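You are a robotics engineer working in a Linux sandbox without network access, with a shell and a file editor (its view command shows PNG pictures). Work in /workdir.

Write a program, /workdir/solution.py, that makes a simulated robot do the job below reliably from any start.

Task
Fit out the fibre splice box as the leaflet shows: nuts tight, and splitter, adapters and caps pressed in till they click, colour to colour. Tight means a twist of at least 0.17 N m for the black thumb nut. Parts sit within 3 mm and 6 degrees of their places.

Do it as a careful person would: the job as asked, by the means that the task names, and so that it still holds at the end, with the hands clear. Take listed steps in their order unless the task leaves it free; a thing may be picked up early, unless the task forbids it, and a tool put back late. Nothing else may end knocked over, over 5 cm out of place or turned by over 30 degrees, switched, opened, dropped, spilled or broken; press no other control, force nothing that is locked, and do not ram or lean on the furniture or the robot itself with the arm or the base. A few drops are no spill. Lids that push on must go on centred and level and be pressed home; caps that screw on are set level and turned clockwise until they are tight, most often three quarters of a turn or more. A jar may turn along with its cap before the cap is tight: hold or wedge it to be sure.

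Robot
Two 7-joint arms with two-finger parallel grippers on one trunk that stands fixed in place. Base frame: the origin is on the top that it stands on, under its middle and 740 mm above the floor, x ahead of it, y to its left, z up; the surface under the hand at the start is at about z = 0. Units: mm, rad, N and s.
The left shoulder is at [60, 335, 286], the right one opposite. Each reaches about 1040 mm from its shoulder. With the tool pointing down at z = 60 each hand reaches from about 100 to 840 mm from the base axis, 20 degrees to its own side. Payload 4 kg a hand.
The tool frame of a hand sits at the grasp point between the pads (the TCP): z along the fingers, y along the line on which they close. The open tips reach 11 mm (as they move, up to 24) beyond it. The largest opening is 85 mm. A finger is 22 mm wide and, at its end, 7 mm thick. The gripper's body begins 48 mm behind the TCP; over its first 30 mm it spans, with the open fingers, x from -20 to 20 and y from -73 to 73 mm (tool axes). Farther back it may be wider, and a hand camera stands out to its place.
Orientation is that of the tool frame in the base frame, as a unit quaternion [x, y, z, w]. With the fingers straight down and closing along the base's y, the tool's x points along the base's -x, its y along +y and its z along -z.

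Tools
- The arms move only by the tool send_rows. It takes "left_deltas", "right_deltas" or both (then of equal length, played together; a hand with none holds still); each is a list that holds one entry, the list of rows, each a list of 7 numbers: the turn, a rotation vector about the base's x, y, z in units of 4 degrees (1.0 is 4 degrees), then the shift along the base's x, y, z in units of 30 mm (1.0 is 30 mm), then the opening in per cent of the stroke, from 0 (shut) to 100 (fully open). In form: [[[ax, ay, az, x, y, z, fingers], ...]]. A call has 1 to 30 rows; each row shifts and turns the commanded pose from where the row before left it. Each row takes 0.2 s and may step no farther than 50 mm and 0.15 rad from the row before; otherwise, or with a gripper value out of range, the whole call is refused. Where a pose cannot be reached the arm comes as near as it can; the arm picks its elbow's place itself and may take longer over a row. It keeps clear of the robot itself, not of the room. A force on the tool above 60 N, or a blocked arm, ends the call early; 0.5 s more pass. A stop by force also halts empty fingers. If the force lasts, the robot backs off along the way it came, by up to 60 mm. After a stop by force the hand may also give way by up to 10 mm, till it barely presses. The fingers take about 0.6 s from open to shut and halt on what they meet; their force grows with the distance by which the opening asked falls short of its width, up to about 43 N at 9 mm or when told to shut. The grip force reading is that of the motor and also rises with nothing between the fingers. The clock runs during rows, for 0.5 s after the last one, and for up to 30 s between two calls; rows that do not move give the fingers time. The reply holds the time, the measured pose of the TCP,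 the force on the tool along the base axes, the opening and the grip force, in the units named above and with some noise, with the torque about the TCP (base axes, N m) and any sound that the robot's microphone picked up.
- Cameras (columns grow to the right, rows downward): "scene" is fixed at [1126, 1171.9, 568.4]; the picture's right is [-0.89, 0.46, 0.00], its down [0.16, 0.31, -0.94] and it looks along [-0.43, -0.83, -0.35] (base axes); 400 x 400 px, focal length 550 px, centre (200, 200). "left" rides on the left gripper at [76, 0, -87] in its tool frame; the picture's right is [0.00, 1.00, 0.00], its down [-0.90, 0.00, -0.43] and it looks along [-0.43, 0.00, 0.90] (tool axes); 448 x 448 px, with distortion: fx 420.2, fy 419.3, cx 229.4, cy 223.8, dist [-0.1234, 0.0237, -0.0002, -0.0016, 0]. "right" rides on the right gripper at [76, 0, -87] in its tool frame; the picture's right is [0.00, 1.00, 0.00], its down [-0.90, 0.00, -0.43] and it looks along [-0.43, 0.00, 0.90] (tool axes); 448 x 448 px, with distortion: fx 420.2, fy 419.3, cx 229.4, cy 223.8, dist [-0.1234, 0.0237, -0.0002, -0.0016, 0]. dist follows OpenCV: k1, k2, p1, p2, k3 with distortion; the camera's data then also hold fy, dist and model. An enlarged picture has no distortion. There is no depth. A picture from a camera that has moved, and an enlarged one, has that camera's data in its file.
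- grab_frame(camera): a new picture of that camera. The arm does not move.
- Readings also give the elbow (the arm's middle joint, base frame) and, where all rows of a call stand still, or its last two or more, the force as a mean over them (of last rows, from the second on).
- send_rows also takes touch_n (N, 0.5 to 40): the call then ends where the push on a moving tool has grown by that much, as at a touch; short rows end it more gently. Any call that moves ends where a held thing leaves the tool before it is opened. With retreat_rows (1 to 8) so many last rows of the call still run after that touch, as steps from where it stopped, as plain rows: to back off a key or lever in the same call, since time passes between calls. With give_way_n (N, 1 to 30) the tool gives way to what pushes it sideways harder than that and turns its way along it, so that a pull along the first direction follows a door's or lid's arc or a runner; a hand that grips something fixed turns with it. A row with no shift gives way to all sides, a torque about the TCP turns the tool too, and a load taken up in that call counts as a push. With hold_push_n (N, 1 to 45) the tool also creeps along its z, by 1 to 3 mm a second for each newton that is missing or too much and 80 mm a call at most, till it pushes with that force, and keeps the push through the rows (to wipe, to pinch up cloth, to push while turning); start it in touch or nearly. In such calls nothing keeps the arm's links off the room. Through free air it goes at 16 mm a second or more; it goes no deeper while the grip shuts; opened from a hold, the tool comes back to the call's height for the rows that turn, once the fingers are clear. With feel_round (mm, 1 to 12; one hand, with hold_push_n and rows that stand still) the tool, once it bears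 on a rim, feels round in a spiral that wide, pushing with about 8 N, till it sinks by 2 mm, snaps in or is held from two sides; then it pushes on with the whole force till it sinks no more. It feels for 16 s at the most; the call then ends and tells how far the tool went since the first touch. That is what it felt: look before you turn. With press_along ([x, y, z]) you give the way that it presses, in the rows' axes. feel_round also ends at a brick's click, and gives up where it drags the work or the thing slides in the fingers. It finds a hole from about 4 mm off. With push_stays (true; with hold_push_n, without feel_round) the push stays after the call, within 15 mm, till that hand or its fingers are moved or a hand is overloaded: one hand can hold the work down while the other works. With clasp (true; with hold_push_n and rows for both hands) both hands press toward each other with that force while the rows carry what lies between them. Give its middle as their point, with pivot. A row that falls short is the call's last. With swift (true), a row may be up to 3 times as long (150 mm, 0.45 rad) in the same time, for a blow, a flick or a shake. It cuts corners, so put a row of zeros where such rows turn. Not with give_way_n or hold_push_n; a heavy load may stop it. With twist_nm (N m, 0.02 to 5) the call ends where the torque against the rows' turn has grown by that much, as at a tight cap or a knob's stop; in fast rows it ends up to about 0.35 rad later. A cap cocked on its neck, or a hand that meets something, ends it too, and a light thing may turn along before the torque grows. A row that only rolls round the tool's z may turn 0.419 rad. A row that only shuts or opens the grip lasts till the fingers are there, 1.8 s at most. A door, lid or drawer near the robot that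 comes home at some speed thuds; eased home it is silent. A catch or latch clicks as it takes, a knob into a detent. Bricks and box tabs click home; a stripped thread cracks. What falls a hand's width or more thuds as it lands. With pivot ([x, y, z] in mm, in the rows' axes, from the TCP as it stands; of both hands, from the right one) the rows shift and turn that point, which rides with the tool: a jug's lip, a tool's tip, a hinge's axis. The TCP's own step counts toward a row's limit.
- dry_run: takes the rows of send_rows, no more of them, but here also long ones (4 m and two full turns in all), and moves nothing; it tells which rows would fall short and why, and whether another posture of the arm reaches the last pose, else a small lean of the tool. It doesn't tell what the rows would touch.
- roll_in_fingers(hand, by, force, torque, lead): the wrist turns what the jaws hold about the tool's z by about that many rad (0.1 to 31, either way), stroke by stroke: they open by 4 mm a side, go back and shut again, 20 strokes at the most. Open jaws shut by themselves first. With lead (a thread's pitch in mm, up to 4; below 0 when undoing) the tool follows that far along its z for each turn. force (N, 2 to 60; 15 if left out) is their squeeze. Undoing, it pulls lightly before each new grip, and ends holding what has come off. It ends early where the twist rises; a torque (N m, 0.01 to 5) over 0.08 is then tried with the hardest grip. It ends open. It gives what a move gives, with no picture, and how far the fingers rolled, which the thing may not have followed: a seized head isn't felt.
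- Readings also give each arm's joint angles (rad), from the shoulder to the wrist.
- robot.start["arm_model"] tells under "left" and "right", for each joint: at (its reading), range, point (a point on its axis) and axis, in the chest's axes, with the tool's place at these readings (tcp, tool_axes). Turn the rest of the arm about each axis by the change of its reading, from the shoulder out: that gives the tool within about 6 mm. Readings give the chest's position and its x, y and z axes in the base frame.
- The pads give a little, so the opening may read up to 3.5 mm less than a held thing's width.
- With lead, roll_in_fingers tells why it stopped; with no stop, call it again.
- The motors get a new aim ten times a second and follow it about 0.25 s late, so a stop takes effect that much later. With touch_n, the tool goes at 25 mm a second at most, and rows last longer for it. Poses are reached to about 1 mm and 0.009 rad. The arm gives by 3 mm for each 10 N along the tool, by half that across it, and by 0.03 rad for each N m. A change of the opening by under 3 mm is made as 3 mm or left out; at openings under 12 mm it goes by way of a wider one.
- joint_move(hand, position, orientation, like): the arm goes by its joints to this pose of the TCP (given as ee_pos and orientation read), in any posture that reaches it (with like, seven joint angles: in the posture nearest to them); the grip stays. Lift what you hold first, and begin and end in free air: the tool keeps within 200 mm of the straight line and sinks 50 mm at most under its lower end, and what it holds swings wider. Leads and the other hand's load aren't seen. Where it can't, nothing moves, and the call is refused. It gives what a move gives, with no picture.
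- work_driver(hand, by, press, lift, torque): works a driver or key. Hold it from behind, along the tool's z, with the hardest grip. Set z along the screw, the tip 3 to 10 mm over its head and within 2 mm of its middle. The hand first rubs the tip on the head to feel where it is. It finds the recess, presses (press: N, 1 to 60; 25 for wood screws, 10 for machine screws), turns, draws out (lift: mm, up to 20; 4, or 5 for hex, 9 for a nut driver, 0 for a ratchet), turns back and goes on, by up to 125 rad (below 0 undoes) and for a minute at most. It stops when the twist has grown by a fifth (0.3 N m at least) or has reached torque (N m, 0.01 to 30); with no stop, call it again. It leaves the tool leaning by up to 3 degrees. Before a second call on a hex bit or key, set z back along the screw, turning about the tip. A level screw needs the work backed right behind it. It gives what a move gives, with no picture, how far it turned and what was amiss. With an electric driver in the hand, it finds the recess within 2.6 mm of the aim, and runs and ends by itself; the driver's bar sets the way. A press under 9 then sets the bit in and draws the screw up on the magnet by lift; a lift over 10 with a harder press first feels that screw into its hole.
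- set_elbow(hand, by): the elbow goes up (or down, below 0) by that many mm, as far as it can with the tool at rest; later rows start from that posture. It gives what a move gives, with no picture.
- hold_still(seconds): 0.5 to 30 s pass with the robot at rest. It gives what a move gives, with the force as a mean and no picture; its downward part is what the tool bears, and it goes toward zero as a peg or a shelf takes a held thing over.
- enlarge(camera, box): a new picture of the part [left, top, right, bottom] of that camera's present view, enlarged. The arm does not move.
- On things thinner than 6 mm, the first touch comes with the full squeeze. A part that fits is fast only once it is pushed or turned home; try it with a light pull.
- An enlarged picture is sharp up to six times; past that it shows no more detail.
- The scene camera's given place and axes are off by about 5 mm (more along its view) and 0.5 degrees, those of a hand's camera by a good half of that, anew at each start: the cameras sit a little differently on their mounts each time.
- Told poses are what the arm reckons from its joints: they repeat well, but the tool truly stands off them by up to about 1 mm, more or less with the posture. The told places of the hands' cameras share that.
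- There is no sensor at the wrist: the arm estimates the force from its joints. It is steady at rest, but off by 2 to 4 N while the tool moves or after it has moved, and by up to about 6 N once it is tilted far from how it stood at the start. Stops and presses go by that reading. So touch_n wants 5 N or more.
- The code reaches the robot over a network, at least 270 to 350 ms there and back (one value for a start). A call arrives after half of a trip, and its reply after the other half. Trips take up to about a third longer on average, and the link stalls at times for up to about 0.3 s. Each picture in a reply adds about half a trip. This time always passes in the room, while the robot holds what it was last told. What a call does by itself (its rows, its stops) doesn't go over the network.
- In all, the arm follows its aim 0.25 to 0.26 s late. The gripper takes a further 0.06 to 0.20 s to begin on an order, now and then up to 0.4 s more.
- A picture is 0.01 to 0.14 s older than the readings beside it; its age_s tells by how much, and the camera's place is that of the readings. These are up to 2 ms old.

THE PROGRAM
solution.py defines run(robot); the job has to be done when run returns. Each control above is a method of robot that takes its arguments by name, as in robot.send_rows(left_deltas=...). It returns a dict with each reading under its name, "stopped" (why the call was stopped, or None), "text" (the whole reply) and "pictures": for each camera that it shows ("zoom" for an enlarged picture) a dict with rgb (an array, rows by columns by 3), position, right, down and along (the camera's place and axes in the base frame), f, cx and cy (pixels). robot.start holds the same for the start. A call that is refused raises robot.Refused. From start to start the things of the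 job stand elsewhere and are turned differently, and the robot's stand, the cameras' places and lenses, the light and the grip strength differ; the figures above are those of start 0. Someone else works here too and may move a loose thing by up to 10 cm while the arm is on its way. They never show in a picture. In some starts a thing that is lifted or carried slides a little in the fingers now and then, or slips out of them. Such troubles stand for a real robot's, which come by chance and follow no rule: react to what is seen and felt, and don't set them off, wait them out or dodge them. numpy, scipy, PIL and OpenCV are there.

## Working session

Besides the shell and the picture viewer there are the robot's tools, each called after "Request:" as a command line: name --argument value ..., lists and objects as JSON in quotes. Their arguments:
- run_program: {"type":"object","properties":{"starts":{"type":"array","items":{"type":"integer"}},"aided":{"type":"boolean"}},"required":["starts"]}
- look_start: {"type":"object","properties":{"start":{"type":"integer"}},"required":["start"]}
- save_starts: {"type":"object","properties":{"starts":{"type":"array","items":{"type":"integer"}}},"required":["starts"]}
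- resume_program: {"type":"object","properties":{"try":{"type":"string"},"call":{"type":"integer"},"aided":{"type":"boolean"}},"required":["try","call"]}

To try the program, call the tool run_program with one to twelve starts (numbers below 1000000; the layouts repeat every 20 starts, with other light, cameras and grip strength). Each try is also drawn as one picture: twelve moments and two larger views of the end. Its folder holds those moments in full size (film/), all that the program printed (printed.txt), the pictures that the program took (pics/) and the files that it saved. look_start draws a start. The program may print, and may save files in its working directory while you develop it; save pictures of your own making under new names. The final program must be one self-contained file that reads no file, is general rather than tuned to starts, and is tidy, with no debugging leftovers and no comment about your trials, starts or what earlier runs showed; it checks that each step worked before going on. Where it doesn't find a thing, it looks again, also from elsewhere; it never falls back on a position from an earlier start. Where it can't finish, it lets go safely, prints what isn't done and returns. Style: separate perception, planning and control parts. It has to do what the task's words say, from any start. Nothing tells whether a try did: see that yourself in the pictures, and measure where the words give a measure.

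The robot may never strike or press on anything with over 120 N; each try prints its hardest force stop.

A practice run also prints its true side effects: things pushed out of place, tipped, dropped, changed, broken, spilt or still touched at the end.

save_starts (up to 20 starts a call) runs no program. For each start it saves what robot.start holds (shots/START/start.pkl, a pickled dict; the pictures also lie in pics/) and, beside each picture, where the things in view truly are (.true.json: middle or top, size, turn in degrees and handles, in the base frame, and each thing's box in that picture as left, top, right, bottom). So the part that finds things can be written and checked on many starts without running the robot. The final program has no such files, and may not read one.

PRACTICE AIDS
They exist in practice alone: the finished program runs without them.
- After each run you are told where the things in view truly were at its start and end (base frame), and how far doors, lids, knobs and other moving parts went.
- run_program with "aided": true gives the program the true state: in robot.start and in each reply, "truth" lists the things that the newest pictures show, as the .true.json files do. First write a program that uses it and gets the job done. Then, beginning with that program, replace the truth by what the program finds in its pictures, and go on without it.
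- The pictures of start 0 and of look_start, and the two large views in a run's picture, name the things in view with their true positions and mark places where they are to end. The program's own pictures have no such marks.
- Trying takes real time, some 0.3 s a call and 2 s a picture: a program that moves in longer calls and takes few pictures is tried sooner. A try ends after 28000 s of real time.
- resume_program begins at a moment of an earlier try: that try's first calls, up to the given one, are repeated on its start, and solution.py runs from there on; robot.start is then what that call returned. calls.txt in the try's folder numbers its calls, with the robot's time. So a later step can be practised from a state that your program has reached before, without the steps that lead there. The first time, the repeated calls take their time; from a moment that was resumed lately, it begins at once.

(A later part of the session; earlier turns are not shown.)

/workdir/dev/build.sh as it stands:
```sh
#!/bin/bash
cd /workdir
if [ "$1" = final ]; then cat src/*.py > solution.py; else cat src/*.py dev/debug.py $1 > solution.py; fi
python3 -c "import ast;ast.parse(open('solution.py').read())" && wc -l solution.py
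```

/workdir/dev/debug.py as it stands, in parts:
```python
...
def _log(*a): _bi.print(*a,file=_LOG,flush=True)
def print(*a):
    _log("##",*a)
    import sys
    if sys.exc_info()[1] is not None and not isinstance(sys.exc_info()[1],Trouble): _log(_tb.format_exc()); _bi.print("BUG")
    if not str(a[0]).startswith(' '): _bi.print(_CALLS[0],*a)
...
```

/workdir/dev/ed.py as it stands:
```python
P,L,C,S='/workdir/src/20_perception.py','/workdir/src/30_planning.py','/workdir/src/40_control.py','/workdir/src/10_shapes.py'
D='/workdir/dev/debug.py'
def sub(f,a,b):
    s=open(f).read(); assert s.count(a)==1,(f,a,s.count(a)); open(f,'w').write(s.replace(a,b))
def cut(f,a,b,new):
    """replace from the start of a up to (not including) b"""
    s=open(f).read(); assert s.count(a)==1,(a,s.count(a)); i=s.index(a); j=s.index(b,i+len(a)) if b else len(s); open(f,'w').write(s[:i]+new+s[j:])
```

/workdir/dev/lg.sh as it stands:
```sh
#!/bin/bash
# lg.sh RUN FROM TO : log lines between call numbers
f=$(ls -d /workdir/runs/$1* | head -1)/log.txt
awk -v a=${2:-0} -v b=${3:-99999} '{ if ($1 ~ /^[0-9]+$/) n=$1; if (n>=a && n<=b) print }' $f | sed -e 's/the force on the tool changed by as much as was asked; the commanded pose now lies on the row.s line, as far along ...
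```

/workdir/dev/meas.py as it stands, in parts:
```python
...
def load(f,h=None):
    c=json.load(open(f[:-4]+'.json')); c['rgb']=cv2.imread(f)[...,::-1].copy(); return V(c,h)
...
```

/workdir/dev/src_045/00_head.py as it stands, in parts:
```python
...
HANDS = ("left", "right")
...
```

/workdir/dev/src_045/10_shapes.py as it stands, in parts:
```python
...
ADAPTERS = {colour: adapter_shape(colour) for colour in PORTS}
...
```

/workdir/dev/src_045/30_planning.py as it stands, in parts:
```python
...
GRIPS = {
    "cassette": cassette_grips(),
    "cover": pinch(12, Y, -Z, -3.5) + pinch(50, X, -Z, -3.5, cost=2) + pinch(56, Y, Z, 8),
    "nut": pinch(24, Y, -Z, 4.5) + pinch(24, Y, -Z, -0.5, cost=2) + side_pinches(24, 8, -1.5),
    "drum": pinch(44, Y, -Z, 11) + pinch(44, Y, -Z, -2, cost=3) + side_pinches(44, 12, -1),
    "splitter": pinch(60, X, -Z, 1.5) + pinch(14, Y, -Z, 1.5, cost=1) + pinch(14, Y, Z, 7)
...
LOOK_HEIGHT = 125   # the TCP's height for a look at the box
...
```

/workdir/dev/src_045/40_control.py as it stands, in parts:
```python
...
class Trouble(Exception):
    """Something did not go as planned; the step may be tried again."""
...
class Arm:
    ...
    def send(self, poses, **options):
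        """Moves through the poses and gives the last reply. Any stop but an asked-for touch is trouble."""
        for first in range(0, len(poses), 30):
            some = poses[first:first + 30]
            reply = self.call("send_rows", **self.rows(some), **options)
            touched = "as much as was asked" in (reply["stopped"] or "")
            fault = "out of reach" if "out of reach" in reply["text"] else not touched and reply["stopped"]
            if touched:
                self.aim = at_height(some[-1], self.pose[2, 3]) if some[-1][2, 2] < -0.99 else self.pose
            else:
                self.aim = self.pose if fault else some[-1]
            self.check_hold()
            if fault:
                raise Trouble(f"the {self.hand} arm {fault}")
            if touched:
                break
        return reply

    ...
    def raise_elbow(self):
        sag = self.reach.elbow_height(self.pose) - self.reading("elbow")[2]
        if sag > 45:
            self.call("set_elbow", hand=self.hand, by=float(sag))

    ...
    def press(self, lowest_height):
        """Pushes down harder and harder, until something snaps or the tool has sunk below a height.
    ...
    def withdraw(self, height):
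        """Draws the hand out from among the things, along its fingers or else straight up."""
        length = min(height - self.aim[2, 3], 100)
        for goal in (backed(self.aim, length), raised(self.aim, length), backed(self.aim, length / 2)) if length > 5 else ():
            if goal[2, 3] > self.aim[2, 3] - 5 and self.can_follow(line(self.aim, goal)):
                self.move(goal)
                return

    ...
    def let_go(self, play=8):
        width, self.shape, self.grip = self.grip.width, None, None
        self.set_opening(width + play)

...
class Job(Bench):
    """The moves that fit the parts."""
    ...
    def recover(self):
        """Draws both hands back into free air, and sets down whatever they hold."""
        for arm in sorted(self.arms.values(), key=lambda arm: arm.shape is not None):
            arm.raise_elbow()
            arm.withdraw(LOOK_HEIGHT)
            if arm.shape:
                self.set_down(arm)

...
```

```bash
cd /workdir/runs/045_start243; sed -n '575,640p' calls.txt | awk '{printf "%s:%s:%s ", $1,$2,substr($4,1,4)}'; echo; python3 - <<'E'
import json,glob,cv2,numpy as np
ims=[]
for f in sorted(glob.glob('pics/*_zoom.json')):
    c=json.load(open(f)); n=int(f[5:8])
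    if 585<n<656: print(n,round(c['f']),[round(x) for x in c['position']]); im=cv2.resize(cv2.imread(f[:-4]+'png'),(300,300),interpolation=cv2.INTER_AREA); cv2.putText(im,str(n),(5,20),0,0.7,(255,0,255),2); ims.append(im)
while len(ims)%5: ims.append(ims[0]*0)
cv2.imwrite('/workdir/pics/z.png',np.vstack([np.hstack(ims[i:i+5]) for i in range(0,len(ims),5)]))
E
```

```text
575:1224.7:enla 576:1225.3:enla 577:1226.9:send 578:1229.5:send 579:1230.7:send 580:1231.9:send 581:1233.1:send 582:1234.2:send 583:1235.4:send 584:1236.6:send 585:1238.0:send 586:1238.2:dry_ 587:1239.8:send 588:1240.2:dry_ 589:1240.5:dry_ 590:1246.3:send 591:1247.7:send 592:1249.1:send 593:1250.3:send 594:1250.6:dry_ 595:1252.2:send 596:1252.5:dry_ 597:1252.8:dry_ 598:1255.4:send 599:1255.7:dry_ 600:1259.1:send 601:1259.3:dry_ 602:1260.5:send 603:1260.8:enla 604:1261.3:dry_ 605:1263.7:send 606:1264.0:enla 607:1264.4:dry_ 608:1267.4:send 609:1267.7:enla 610:1268.2:dry_ 611:1271.2:send 612:1271.5:enla 613:1271.9:dry_ 614:1272.2:dry_ 615:1274.0:send 616:1274.3:dry_ 617:1277.3:send 618:1277.6:enla 619:1278.0:dry_ 620:1281.0:send 621:1281.3:enla 622:1281.8:dry_ 623:1284.8:send 624:1285.1:enla 625:1288.6:dry_ 626:1291.0:send 627:1291.3:dry_ 628:1292.5:send 629:1292.8:enla 630:1293.4:dry_ 631:1295.2:send 632:1295.5:enla 633:1296.0:dry_ 634:1298.9:send 635:1299.2:enla 636:1299.7:dry_ 637:1304.1:send 638:1304.3:enla 639:1319.1:dry_ 640:1319.5:dry_ 
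589 1082 [417, -75, 199]
592 1081 [354, -104, 199]
599 746 [412, -81, 114]
607 743 [590, 405, 128]
608 1505 [666, 147, 242]
614 834 [667, 198, 193]
622 838 [610, 104, 211]
623 389 [610, 104, 211]
651 389 [619, 12, 222]
654 389 [469, 63, 426]
```

View /workdir/pics/z.png

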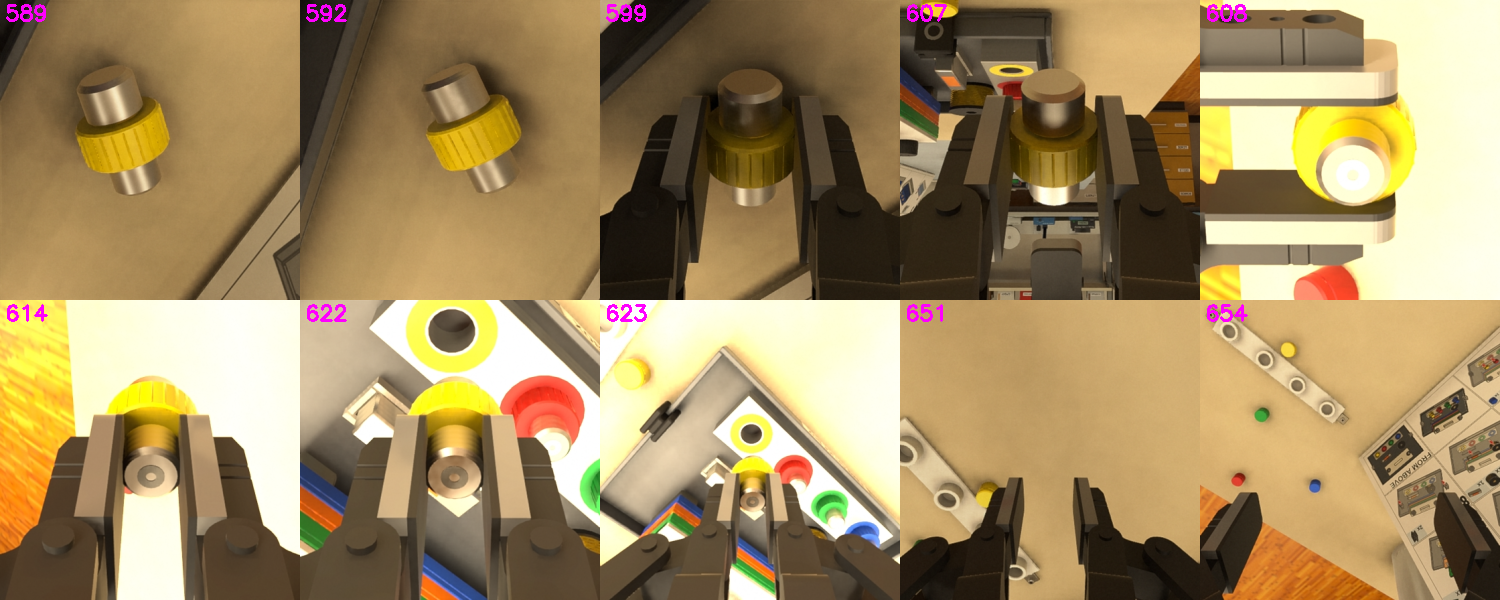

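```bash
cd /workdir; cat dev/x_res.py; echo ======; cat dev/x_press.py | head -30; echo =====; W=170 dev/lg.sh 044_start1068 560 600 | grep -v " err\|dry" | head -24; python3 - <<'E'
import glob,re,numpy as np
# force just before / at snap, and biggest force step during presses
mx=[];steps=[]
for f in glob.glob('/workdir/runs/0[234][0489]_*/log.txt'):
    prev=0
    for l in open(f):
        m=re.match(r'(\d+) \d+s [lr] (\d+)  \[.*?\] F \[(.*?)\]',l)
        if m:
            F=np.array(eval(m[3])); n=np.linalg.norm(F)
            if n>40: mx.append((round(n,1),round(prev,1),F.tolist(),f.split('/')[-2],m[1],'snap' in l))
            prev=n
mx.sort(reverse=True); print(len(mx),*mx[:12],sep='\n')
E
```

```text
def _run(robot):
    for h in HANDS: robot.start['pictures'][h]=robot._r.grab_frame(camera=h)['pictures'][h]
    job=Job(robot)
    job.fitted=[Thing(s.shape,s.seat) for s in job.steps[:_N]]; job.steps=job.steps[_N:]
    last=job.steps[_K] if len(job.steps)>_K else None; _att=job.attempt
    def att(step,*a,**k):
        if step is last: raise StopIteration
        _att(step,*a,**k)
    job.attempt=att
    try: job.work()
    except StopIteration: _bi.print('reached')
    job.leave()
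======
import numpy as np
from scipy.spatial.transform import Rotation
np.set_printoptions(precision=2,suppress=True,linewidth=200)
def run(robot):
    h='right'; r=robot.start
    print([k for k in r if not k.startswith(('left','right'))])
    p0=np.array(r[h+'_ee_pos']); q0=Rotation.from_quat(r[h+'_orientation']); aim=np.zeros(3)
    def go(d,n=2,g=0):
        nonlocal aim
        d=np.array(d,float); aim+=d
        r=robot.send_rows(**{h+'_deltas':[[[0,0,0,*(d/n/30).tolist(),g]]*n]})
        F=np.array(r[h+'_wrist_force'])
        print('aim',aim,'pos',np.array(r[h+'_ee_pos'])-p0,'rot',(Rotation.from_quat(r[h+'_orientation'])*q0.inv()).as_rotvec(degrees=True),'F',F,'T',np.array(r[h+'_torque']),r[h+'_finger_gap'],'SNAP' if 'snap' in r['text'] else '',r['stopped'] or '')
        return F,'snap' in r['text']
    print(p0,r[h+'_joint angles'])
    F,s=go([0,0,0]); F0=np.zeros(3)
    for k in range(14):
        F,s=go([*(0.3*(F-F0)[:2]),-3])
        if s or F[2]>48: break
    go(-aim*[1,1,0]+[0,0,r[h+'_ee_pos'][2]-p0[2]-aim[2]-8.5])
=====
562 1205s l 3  [486.9, 377.8, 203.8] F [-0.7, -0.7, -0.1] gap 38.1 0.0
563 1208s l 10  [469.7, 480.8, 319.7] F [1.1, -0.9, -1.5] gap 38.1 0.1
565 1211s r 7  [502.1, 199.4, 130.5] F [1.0, -2.3, -0.9] gap 13.6 29.7
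566 1215s r 19  [535.8, 30.7, 124.2] F [1.1, -0.6, -0.6] gap 13.6 29.8
   held 567 [-0.2 -0.4 -0.2] [-0.1  0.1  0. ] moved 0.5 0.2 (535.3,30.7,92.1 y132.5 z[-0. -0.  1.]) 
     fit measure_box 568 [ 0.5 -0.4  0.1] [ 0.  -0.   0.5] support 0.93 
569 1218s r 3  [535.6, 30.6, 80.4] F [0.3, -1.6, -1.0] gap 13.6 29.8
570 1220s r 17 {'touch_n': 8} [535.5, 30.7, 70.5] F [-0.1, -0.8, -0.1] gap 13.6 30.2 stopped in row 9: TOUCH
571 1222s r 2  [535.4, 30.6, 70.5] F [-0.7, -1.2, 4.9] gap 13.6 29.5
572 1223s r 2  [535.2, 30.5, 68.4] F [-0.1, -0.6, 8.3] gap 13.6 29.0
573 1224s r 2  [535.3, 30.5, 67.9] F [-1.3, -1.7, 12.7] gap 13.6 29.7
574 1225s r 2  [535.6, 30.8, 67.0] F [-3.4, -2.5, 18.8] gap 13.6 29.2
575 1227s r 2  [535.1, 30.4, 63.0] F [0.4, 0.0, 18.0] gap 13.6 29.7 heard: snap
576 1229s r 2  [535.4, 30.5, 63.0] F [0.9, -1.1, 1.3] gap 13.6 30.1
577 1231s r 1  [535.5, 30.6, 63.3] F [0.4, -1.3, -0.4] gap 21.6 0.0
579 1233s r 4  [536.3, 31.4, 137.6] F [1.2, -0.3, -1.5] gap 21.6 0.0
     fit measure_box 580 [ 0.3 -0.2  0.3] [ 0. -0.  0.] support 0.89 
     fit is_on_seat 580 [ 0.  0. -1.] [-0.2  0.1 -0. ] support 0.76 like 0.91
##   DONE yellow adapter 1233
583 1238s r 15  [470.1, -480.0, 320.2] F [1.0, -1.1, 0.1] gap 21.6 0.1
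586 1242s l 13  [611.3, 85.4, 111.4] F [-0.5, -0.7, -0.5] gap 85.2 0.1
589 1244s l 4  [587.9, 19.4, 111.3] F [0.7, 0.2, 1.7] gap 85.2 0.1
   recognise [587, 590] blue cap [599.6  52.2   8.5] (599.3,51.8,7.7 y-0.9 z[ 0. -0.  1.]) 
   pick left  w 21 play 14 cost 0.0 (599.3,51.8,26.6 y-15.9 z[-0.  0. -1.])
2
(np.float64(52.1), np.float64(45.6), [-2.4, 1.2, 52.0], '024_start107', '353', False)
(np.float64(45.6), np.float64(39.9), [-1.6, 0.7, 45.6], '024_start107', '352', False)
```

```bash
cd /workdir; cat > dev/x_p2.py <<'E'

def _run(robot):
    _log(robot.start['text'])
    robot.start['pictures']={h:dict(right=(1,0,0),down=(0,1,0),along=(0,0,1),position=(0,0,0)) for h in HANDS}
    job=Job(robot); arm=job.arms['right']; arm.opening=0
    arm.press(61)
E
dev/build.sh dev/x_p2.py
```

```text
2339 solution.py
```

Request:
resume_program --try "045_start243" --call 578

```text
start 243: the program ran to its end; ended at 1239 s after 8 calls; force stops 0; side effects: sb yellow adapter is still touched; picture: runs/046_start243/film.png
truly, at the start (base frame, mm): splice box base middle [490.0, -20.0, 35.0], turned 90.0 degrees; cable grommet middle [541.0, 412.0, 13.0], turned 7.0 degrees; cable grommet middle [663.0, 221.0, 13.0], turned 124.0 degrees; slack fibre drum middle [379.0, -262.0, 13.0], turned -7.0 degrees; blue splice cassette middle [558.0, -269.0, 6.0], turned 88.0 degrees; orange splice cassette middle [476.0, -302.0, 6.0], turned 85.0 degrees; green splice cassette middle [638.0, -229.0, 6.0], turned 93.0 degrees; cassette cover middle [258.0, -343.0, 9.0], turned -122.0 degrees; blue bulkhead adapter middle [400.0, 243.0, 12.0], turned -128.0 degrees; blue sealing cap middle [343.0, 317.0, 9.0], turned 104.0 degrees; green bulkhead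 adapter middle [650.0, 315.0, 12.0], turned -42.0 degrees; green sealing cap middle [497.0, 260.0, 9.0], turned -139.0 degrees; red bulkhead adapter middle [659.0, 26.0, 12.0], turned 3.0 degrees; red sealing cap middle [462.0, 399.0, 9.0], turned 120.0 degrees; yellow bulkhead adapter middle [359.0, -29.0, 12.0], turned -44.0 degrees; yellow sealing cap middle [521.0, 146.0, 9.0], turned -90.0 degrees
truly, at the end (base frame, mm): splice box base middle [490.0, -20.0, 35.0], turned 90.0 degrees; cable grommet middle [510.0, 108.0, 19.0], turned 90.0 degrees; cable grommet middle [509.0, -148.0, 19.0], turned 89.0 degrees; slack fibre drum middle [501.0, -80.0, 19.0], turned -56.0 degrees; blue splice cassette middle [438.0, -20.0, 26.0], turned 90.0 degrees; orange splice cassette middle [438.0, -20.0, 38.0], turned 90.0 degrees; green splice cassette middle [438.0, -21.0, 50.0], turned 90.0 degrees; cassette cover middle [437.0, -21.0, 65.0], turned -90.0 degrees; blue bulkhead adapter middle [553.0, -92.0, 32.0], turned -151.0 degrees; blue sealing cap middle [343.0, 317.0, 9.0], turned 104.0 degrees; green bulkhead adapter middle [554.0, -44.0, 32.0], turned -150.0 degrees; green sealing cap middle [497.0, 260.0, 9.0], turned -139.0 degrees; red bulkhead adapter middle [554.0, 4.0, 32.0], turned -151.0 degrees; red sealing cap middle [462.0, 399.0, 9.0], turned 120.0 degrees; yellow bulkhead adapter middle [554.0, 52.0, 32.0], turned 134.0 degrees; yellow sealing cap middle [521.0, 146.0, 9.0], turned -90.0 degrees
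```

```bash
cd /workdir; cat runs/046_start243/log.txt | cut -c1-220; dev/build.sh final; md5sum solution.py
```

```text
clock: 1229.5
left_ee_pos: [470.2, 479.5, 319.6]
left_orientation: [0.867, -0.499, 0.0, 0.0]
left_wrist_force: [1.4, 0.0, 0.4]
left_torque: [-0.01, 0.1, 0.15]
left_finger_gap: 38.0
left_grip_force: 0.0
left_joint angles: [-0.876, 0.412, -0.794, 1.426, 0.293, 1.426, 1.126]
left_elbow: [159.9, 461.0, 673.0]
right_ee_pos: [555.2, 51.4, 70.8]
right_orientation: [0.926, 0.378, -0.007, -0.006]
right_wrist_force: [-0.8, 0.7, 1.3]
right_torque: [-0.04, 0.12, 0.06]
right_finger_gap: 13.6
right_grip_force: 29.7
right_joint angles: [0.843, 0.998, 0.454, 1.079, -0.429, 1.162, 0.375]
right_elbow: [301.0, -68.9, 512.0]
right joints allow a turn about the tool's z of: [3.665, -3.316]
chest position: [0.1, 0.0, 285.9]
chest axes: [[1.0, 0.0, 0.0], [0.0, 1.0, 0.0], [0.0, 0.0, 1.0]]
stopped in row 9 (right hand): the force on the tool changed by as much as was asked; the commanded pose now lies on the row's line, as far along as the tool got
1 1231s r 2  [555.1, 51.3, 70.8] F [-1.4, 0.0, 6.5] gap 13.6 29.8
      err [0.6 0.1 4. ] [ 0.1 -0.1 -0. ] elbow [300. -69. 512.] sag 9 lean 1 link 999
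2 1232s r 2  [554.9, 51.2, 70.3] F [-0.8, 0.1, 9.8] gap 13.6 29.8
      err [1.3 0.3 7.5] [ 0.3 -0.2 -0. ] elbow [300. -70. 513.] sag 9 lean 1 link 999
3 1233s r 2  [554.9, 51.2, 68.1] F [-1.4, -0.6, 12.9] gap 13.6 30.1
      err [1.9 0.6 9.3] [ 0.2 -0.3 -0. ] elbow [300. -69. 513.] sag 8 lean 1 link 999
4 1234s r 2  [554.9, 51.1, 67.5] F [-2.5, -1.0, 17.5] gap 13.6 29.4
      err [ 2.7  1.  12.7] [ 0.4 -0.4 -0. ] elbow [300. -69. 513.] sag 9 lean 1 link 999
5 1235s r 2  [554.9, 51.0, 67.0] F [-3.0, -0.8, 20.8] gap 13.6 29.2
      err [ 3.8  1.4 16.2] [ 0.5 -0.6  0.1] elbow [300. -70. 514.] sag 9 lean 1 link 999
6 1237s r 2  [554.2, 51.0, 66.2] F [-1.8, -0.9, 25.3] gap 13.6 29.6
      err [ 4.4  1.9 19.4] [ 0.7 -1.1  0.1] elbow [297. -69. 516.] sag 9 lean 1 link 999
7 1238s r 2  [554.1, 51.4, 62.3] F [-0.5, -0.8, 25.7] gap 13.6 29.8 heard: snap
      err [ 5.   2.9 19.5] [ 0.6 -1.2  0.1] elbow [297. -68. 514.] sag 9 lean 1 link 999
8 1239s r 3  [554.6, 51.8, 62.3] F [-1.0, 1.2, 1.3] gap 13.6 29.6
      err [-0.6  0.4 -0. ] [-0.1 -0.4  0.1] elbow [301. -68. 510.] sag 8 lean 1 link 999
real 30 cpu 1
2235 solution.py
6790913992d81ed123dfb90aa288b835  solution.py
```

```bash
cd /workdir/dev; cat > e.py <<'E'
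from ed import *
sub(C,'''Any stop but an asked-for touch is trouble."""''','''Any stop but an asked-for touch or a snap's jolt is trouble."""''')
sub(C,'''            if fault:
                raise Trouble(f"the {self.hand} arm {fault}")
            if touched:
                break''','''            if fault and "snap" not in reply["text"]:
                raise Trouble(f"the {self.hand} arm {fault}")
            if touched or fault:
                break''')
sub(C,'''            arm.raise_elbow()
            arm.withdraw(LOOK_HEIGHT)
''','''            if arm.shape and arm.snapped:   # a part that has clicked in would take the box along
                arm.let_go()
            arm.raise_elbow()
            arm.withdraw(LOOK_HEIGHT)
''')
E
python3 e.py; cat > x_p2.py <<'E'

def _run(robot):
    _log(robot.start['text'])
    robot.start['pictures']={h:dict(right=(1,0,0),down=(0,1,0),along=(0,0,1),position=(0,0,0)) for h in HANDS}
    job=Job(robot); arm=job.arms['right']; arm.opening=0
    arm.shape,arm.grip,arm.snapped=ADAPTERS['yellow'],GRIPS['adapter'][0],True
    job.recover()
E
cd ..; dev/build.sh dev/x_p2.py
```

```text
2342 solution.py
```

Request:
resume_program --try "045_start243" --call 585

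```text
start 243: the program ran to its end; ended at 1241 s after 3 calls; force stops 1, the hardest at 60 N; side effects: none; picture: runs/047_start243/film.png
truly, at the start (base frame, mm): splice box base middle [490.0, -20.0, 35.0], turned 90.0 degrees; cable grommet middle [541.0, 412.0, 13.0], turned 7.0 degrees; cable grommet middle [663.0, 221.0, 13.0], turned 124.0 degrees; slack fibre drum middle [379.0, -262.0, 13.0], turned -7.0 degrees; blue splice cassette middle [558.0, -269.0, 6.0], turned 88.0 degrees; orange splice cassette middle [476.0, -302.0, 6.0], turned 85.0 degrees; green splice cassette middle [638.0, -229.0, 6.0], turned 93.0 degrees; cassette cover middle [258.0, -343.0, 9.0], turned -122.0 degrees; blue bulkhead adapter middle [400.0, 243.0, 12.0], turned -128.0 degrees; blue sealing cap middle [343.0, 317.0, 9.0], turned 104.0 degrees; green bulkhead adapter middle [650.0, 315.0, 12.0], turned -42.0 degrees; green sealing cap middle [497.0, 260.0, 9.0], turned -139.0 degrees; red bulkhead adapter middle [659.0, 26.0, 12.0], turned 3.0 degrees; red sealing cap middle [462.0, 399.0, 9.0], turned 120.0 degrees; yellow bulkhead adapter middle [359.0, -29.0, 12.0], turned -44.0 degrees; yellow sealing cap middle [521.0, 146.0, 9.0], turned -90.0 degrees
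truly, at the end (base frame, mm): splice box base middle [490.0, -20.0, 35.0], turned 90.0 degrees; cable grommet middle [510.0, 108.0, 19.0], turned 90.0 degrees; cable grommet middle [509.0, -148.0, 19.0], turned 89.0 degrees; slack fibre drum middle [501.0, -80.0, 19.0], turned -56.0 degrees; blue splice cassette middle [438.0, -20.0, 26.0], turned 90.0 degrees; orange splice cassette middle [438.0, -20.0, 38.0], turned 90.0 degrees; green splice cassette middle [438.0, -21.0, 50.0], turned 90.0 degrees; cassette cover middle [437.0, -21.0, 65.0], turned -90.0 degrees; blue bulkhead adapter middle [553.0, -92.0, 32.0], turned -151.0 degrees; blue sealing cap middle [343.0, 317.0, 9.0], turned 104.0 degrees; green bulkhead adapter middle [554.0, -44.0, 32.0], turned -150.0 degrees; green sealing cap middle [497.0, 260.0, 9.0], turned -139.0 degrees; red bulkhead adapter middle [554.0, 4.0, 32.0], turned -151.0 degrees; red sealing cap middle [462.0, 399.0, 9.0], turned 120.0 degrees; yellow bulkhead adapter middle [554.0, 52.0, 32.0], turned 134.0 degrees; yellow sealing cap middle [521.0, 146.0, 9.0], turned -90.0 degrees
```

```bash
cd /workdir; dev/build.sh final; grep -v "^left\|^chest" $(ls -d runs/*start243 | tail -1)/log.txt | cut -c1-220
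```

```text
2237 solution.py
clock: 1238.0
right_ee_pos: [554.4, 51.2, 62.4]
right_orientation: [0.926, 0.379, 0.001, -0.008]
right_wrist_force: [-0.7, -0.3, 1.5]
right_torque: [0.26, -0.02, 0.08]
right_finger_gap: 13.6
right_grip_force: 29.7
right_joint angles: [0.846, 0.995, 0.443, 1.117, -0.429, 1.112, 0.382]
right_elbow: [299.0, -68.9, 513.0]
right joints allow a turn about the tool's z of: [3.665, -3.316]
heard: snap
stops so far: 1, the hardest at 60 N
stopped in row 2 (right hand): the force on the tool passed its limit at 60 N (the readings are from after the stop); the commanded pose is now the measured one
1 1239s r 1  [554.4, 51.1, 62.3] F [-1.1, -0.7, 1.1] gap 21.6 0.1 stops so far: 1, the hardest at 60 N
      err [ 0.  -0.1 -0.1] [0. 0. 0.] elbow [299. -69. 513.] sag 9 lean 1 link 999
3 1241s r 4  [555.2, 50.2, 125.6] F [-0.1, -1.7, -1.6] gap 21.6 0.0 stops so far: 1, the hardest at 60 N
      err [ 0.5 -0.   0.6] [-0.1 -0.   0. ] elbow [289. -83. 538.] sag 8 lean 1 link 999
real 4 cpu 1
```

```bash
cd /workdir; mkdir -p dev/src_048; cp src/* dev/src_048/; dev/build.sh final; python3 dev/lint.py; md5sum solution.py; tail -8 solution.py
```

```text
2237 solution.py
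unused ['_', 'run']
undefined []
attr stored never read {'thing'}
longest 143 20
65ce232350ce69023daf93033ce96e2d  solution.py
                print(f"While leaving: {error}.")


def run(robot):
    job = Job(robot)
    job.work()
    job.leave()
    print("Not done: " + ", ".join(step.shape.name for step in job.steps) if job.steps else "The splice box is fitted out.")
```

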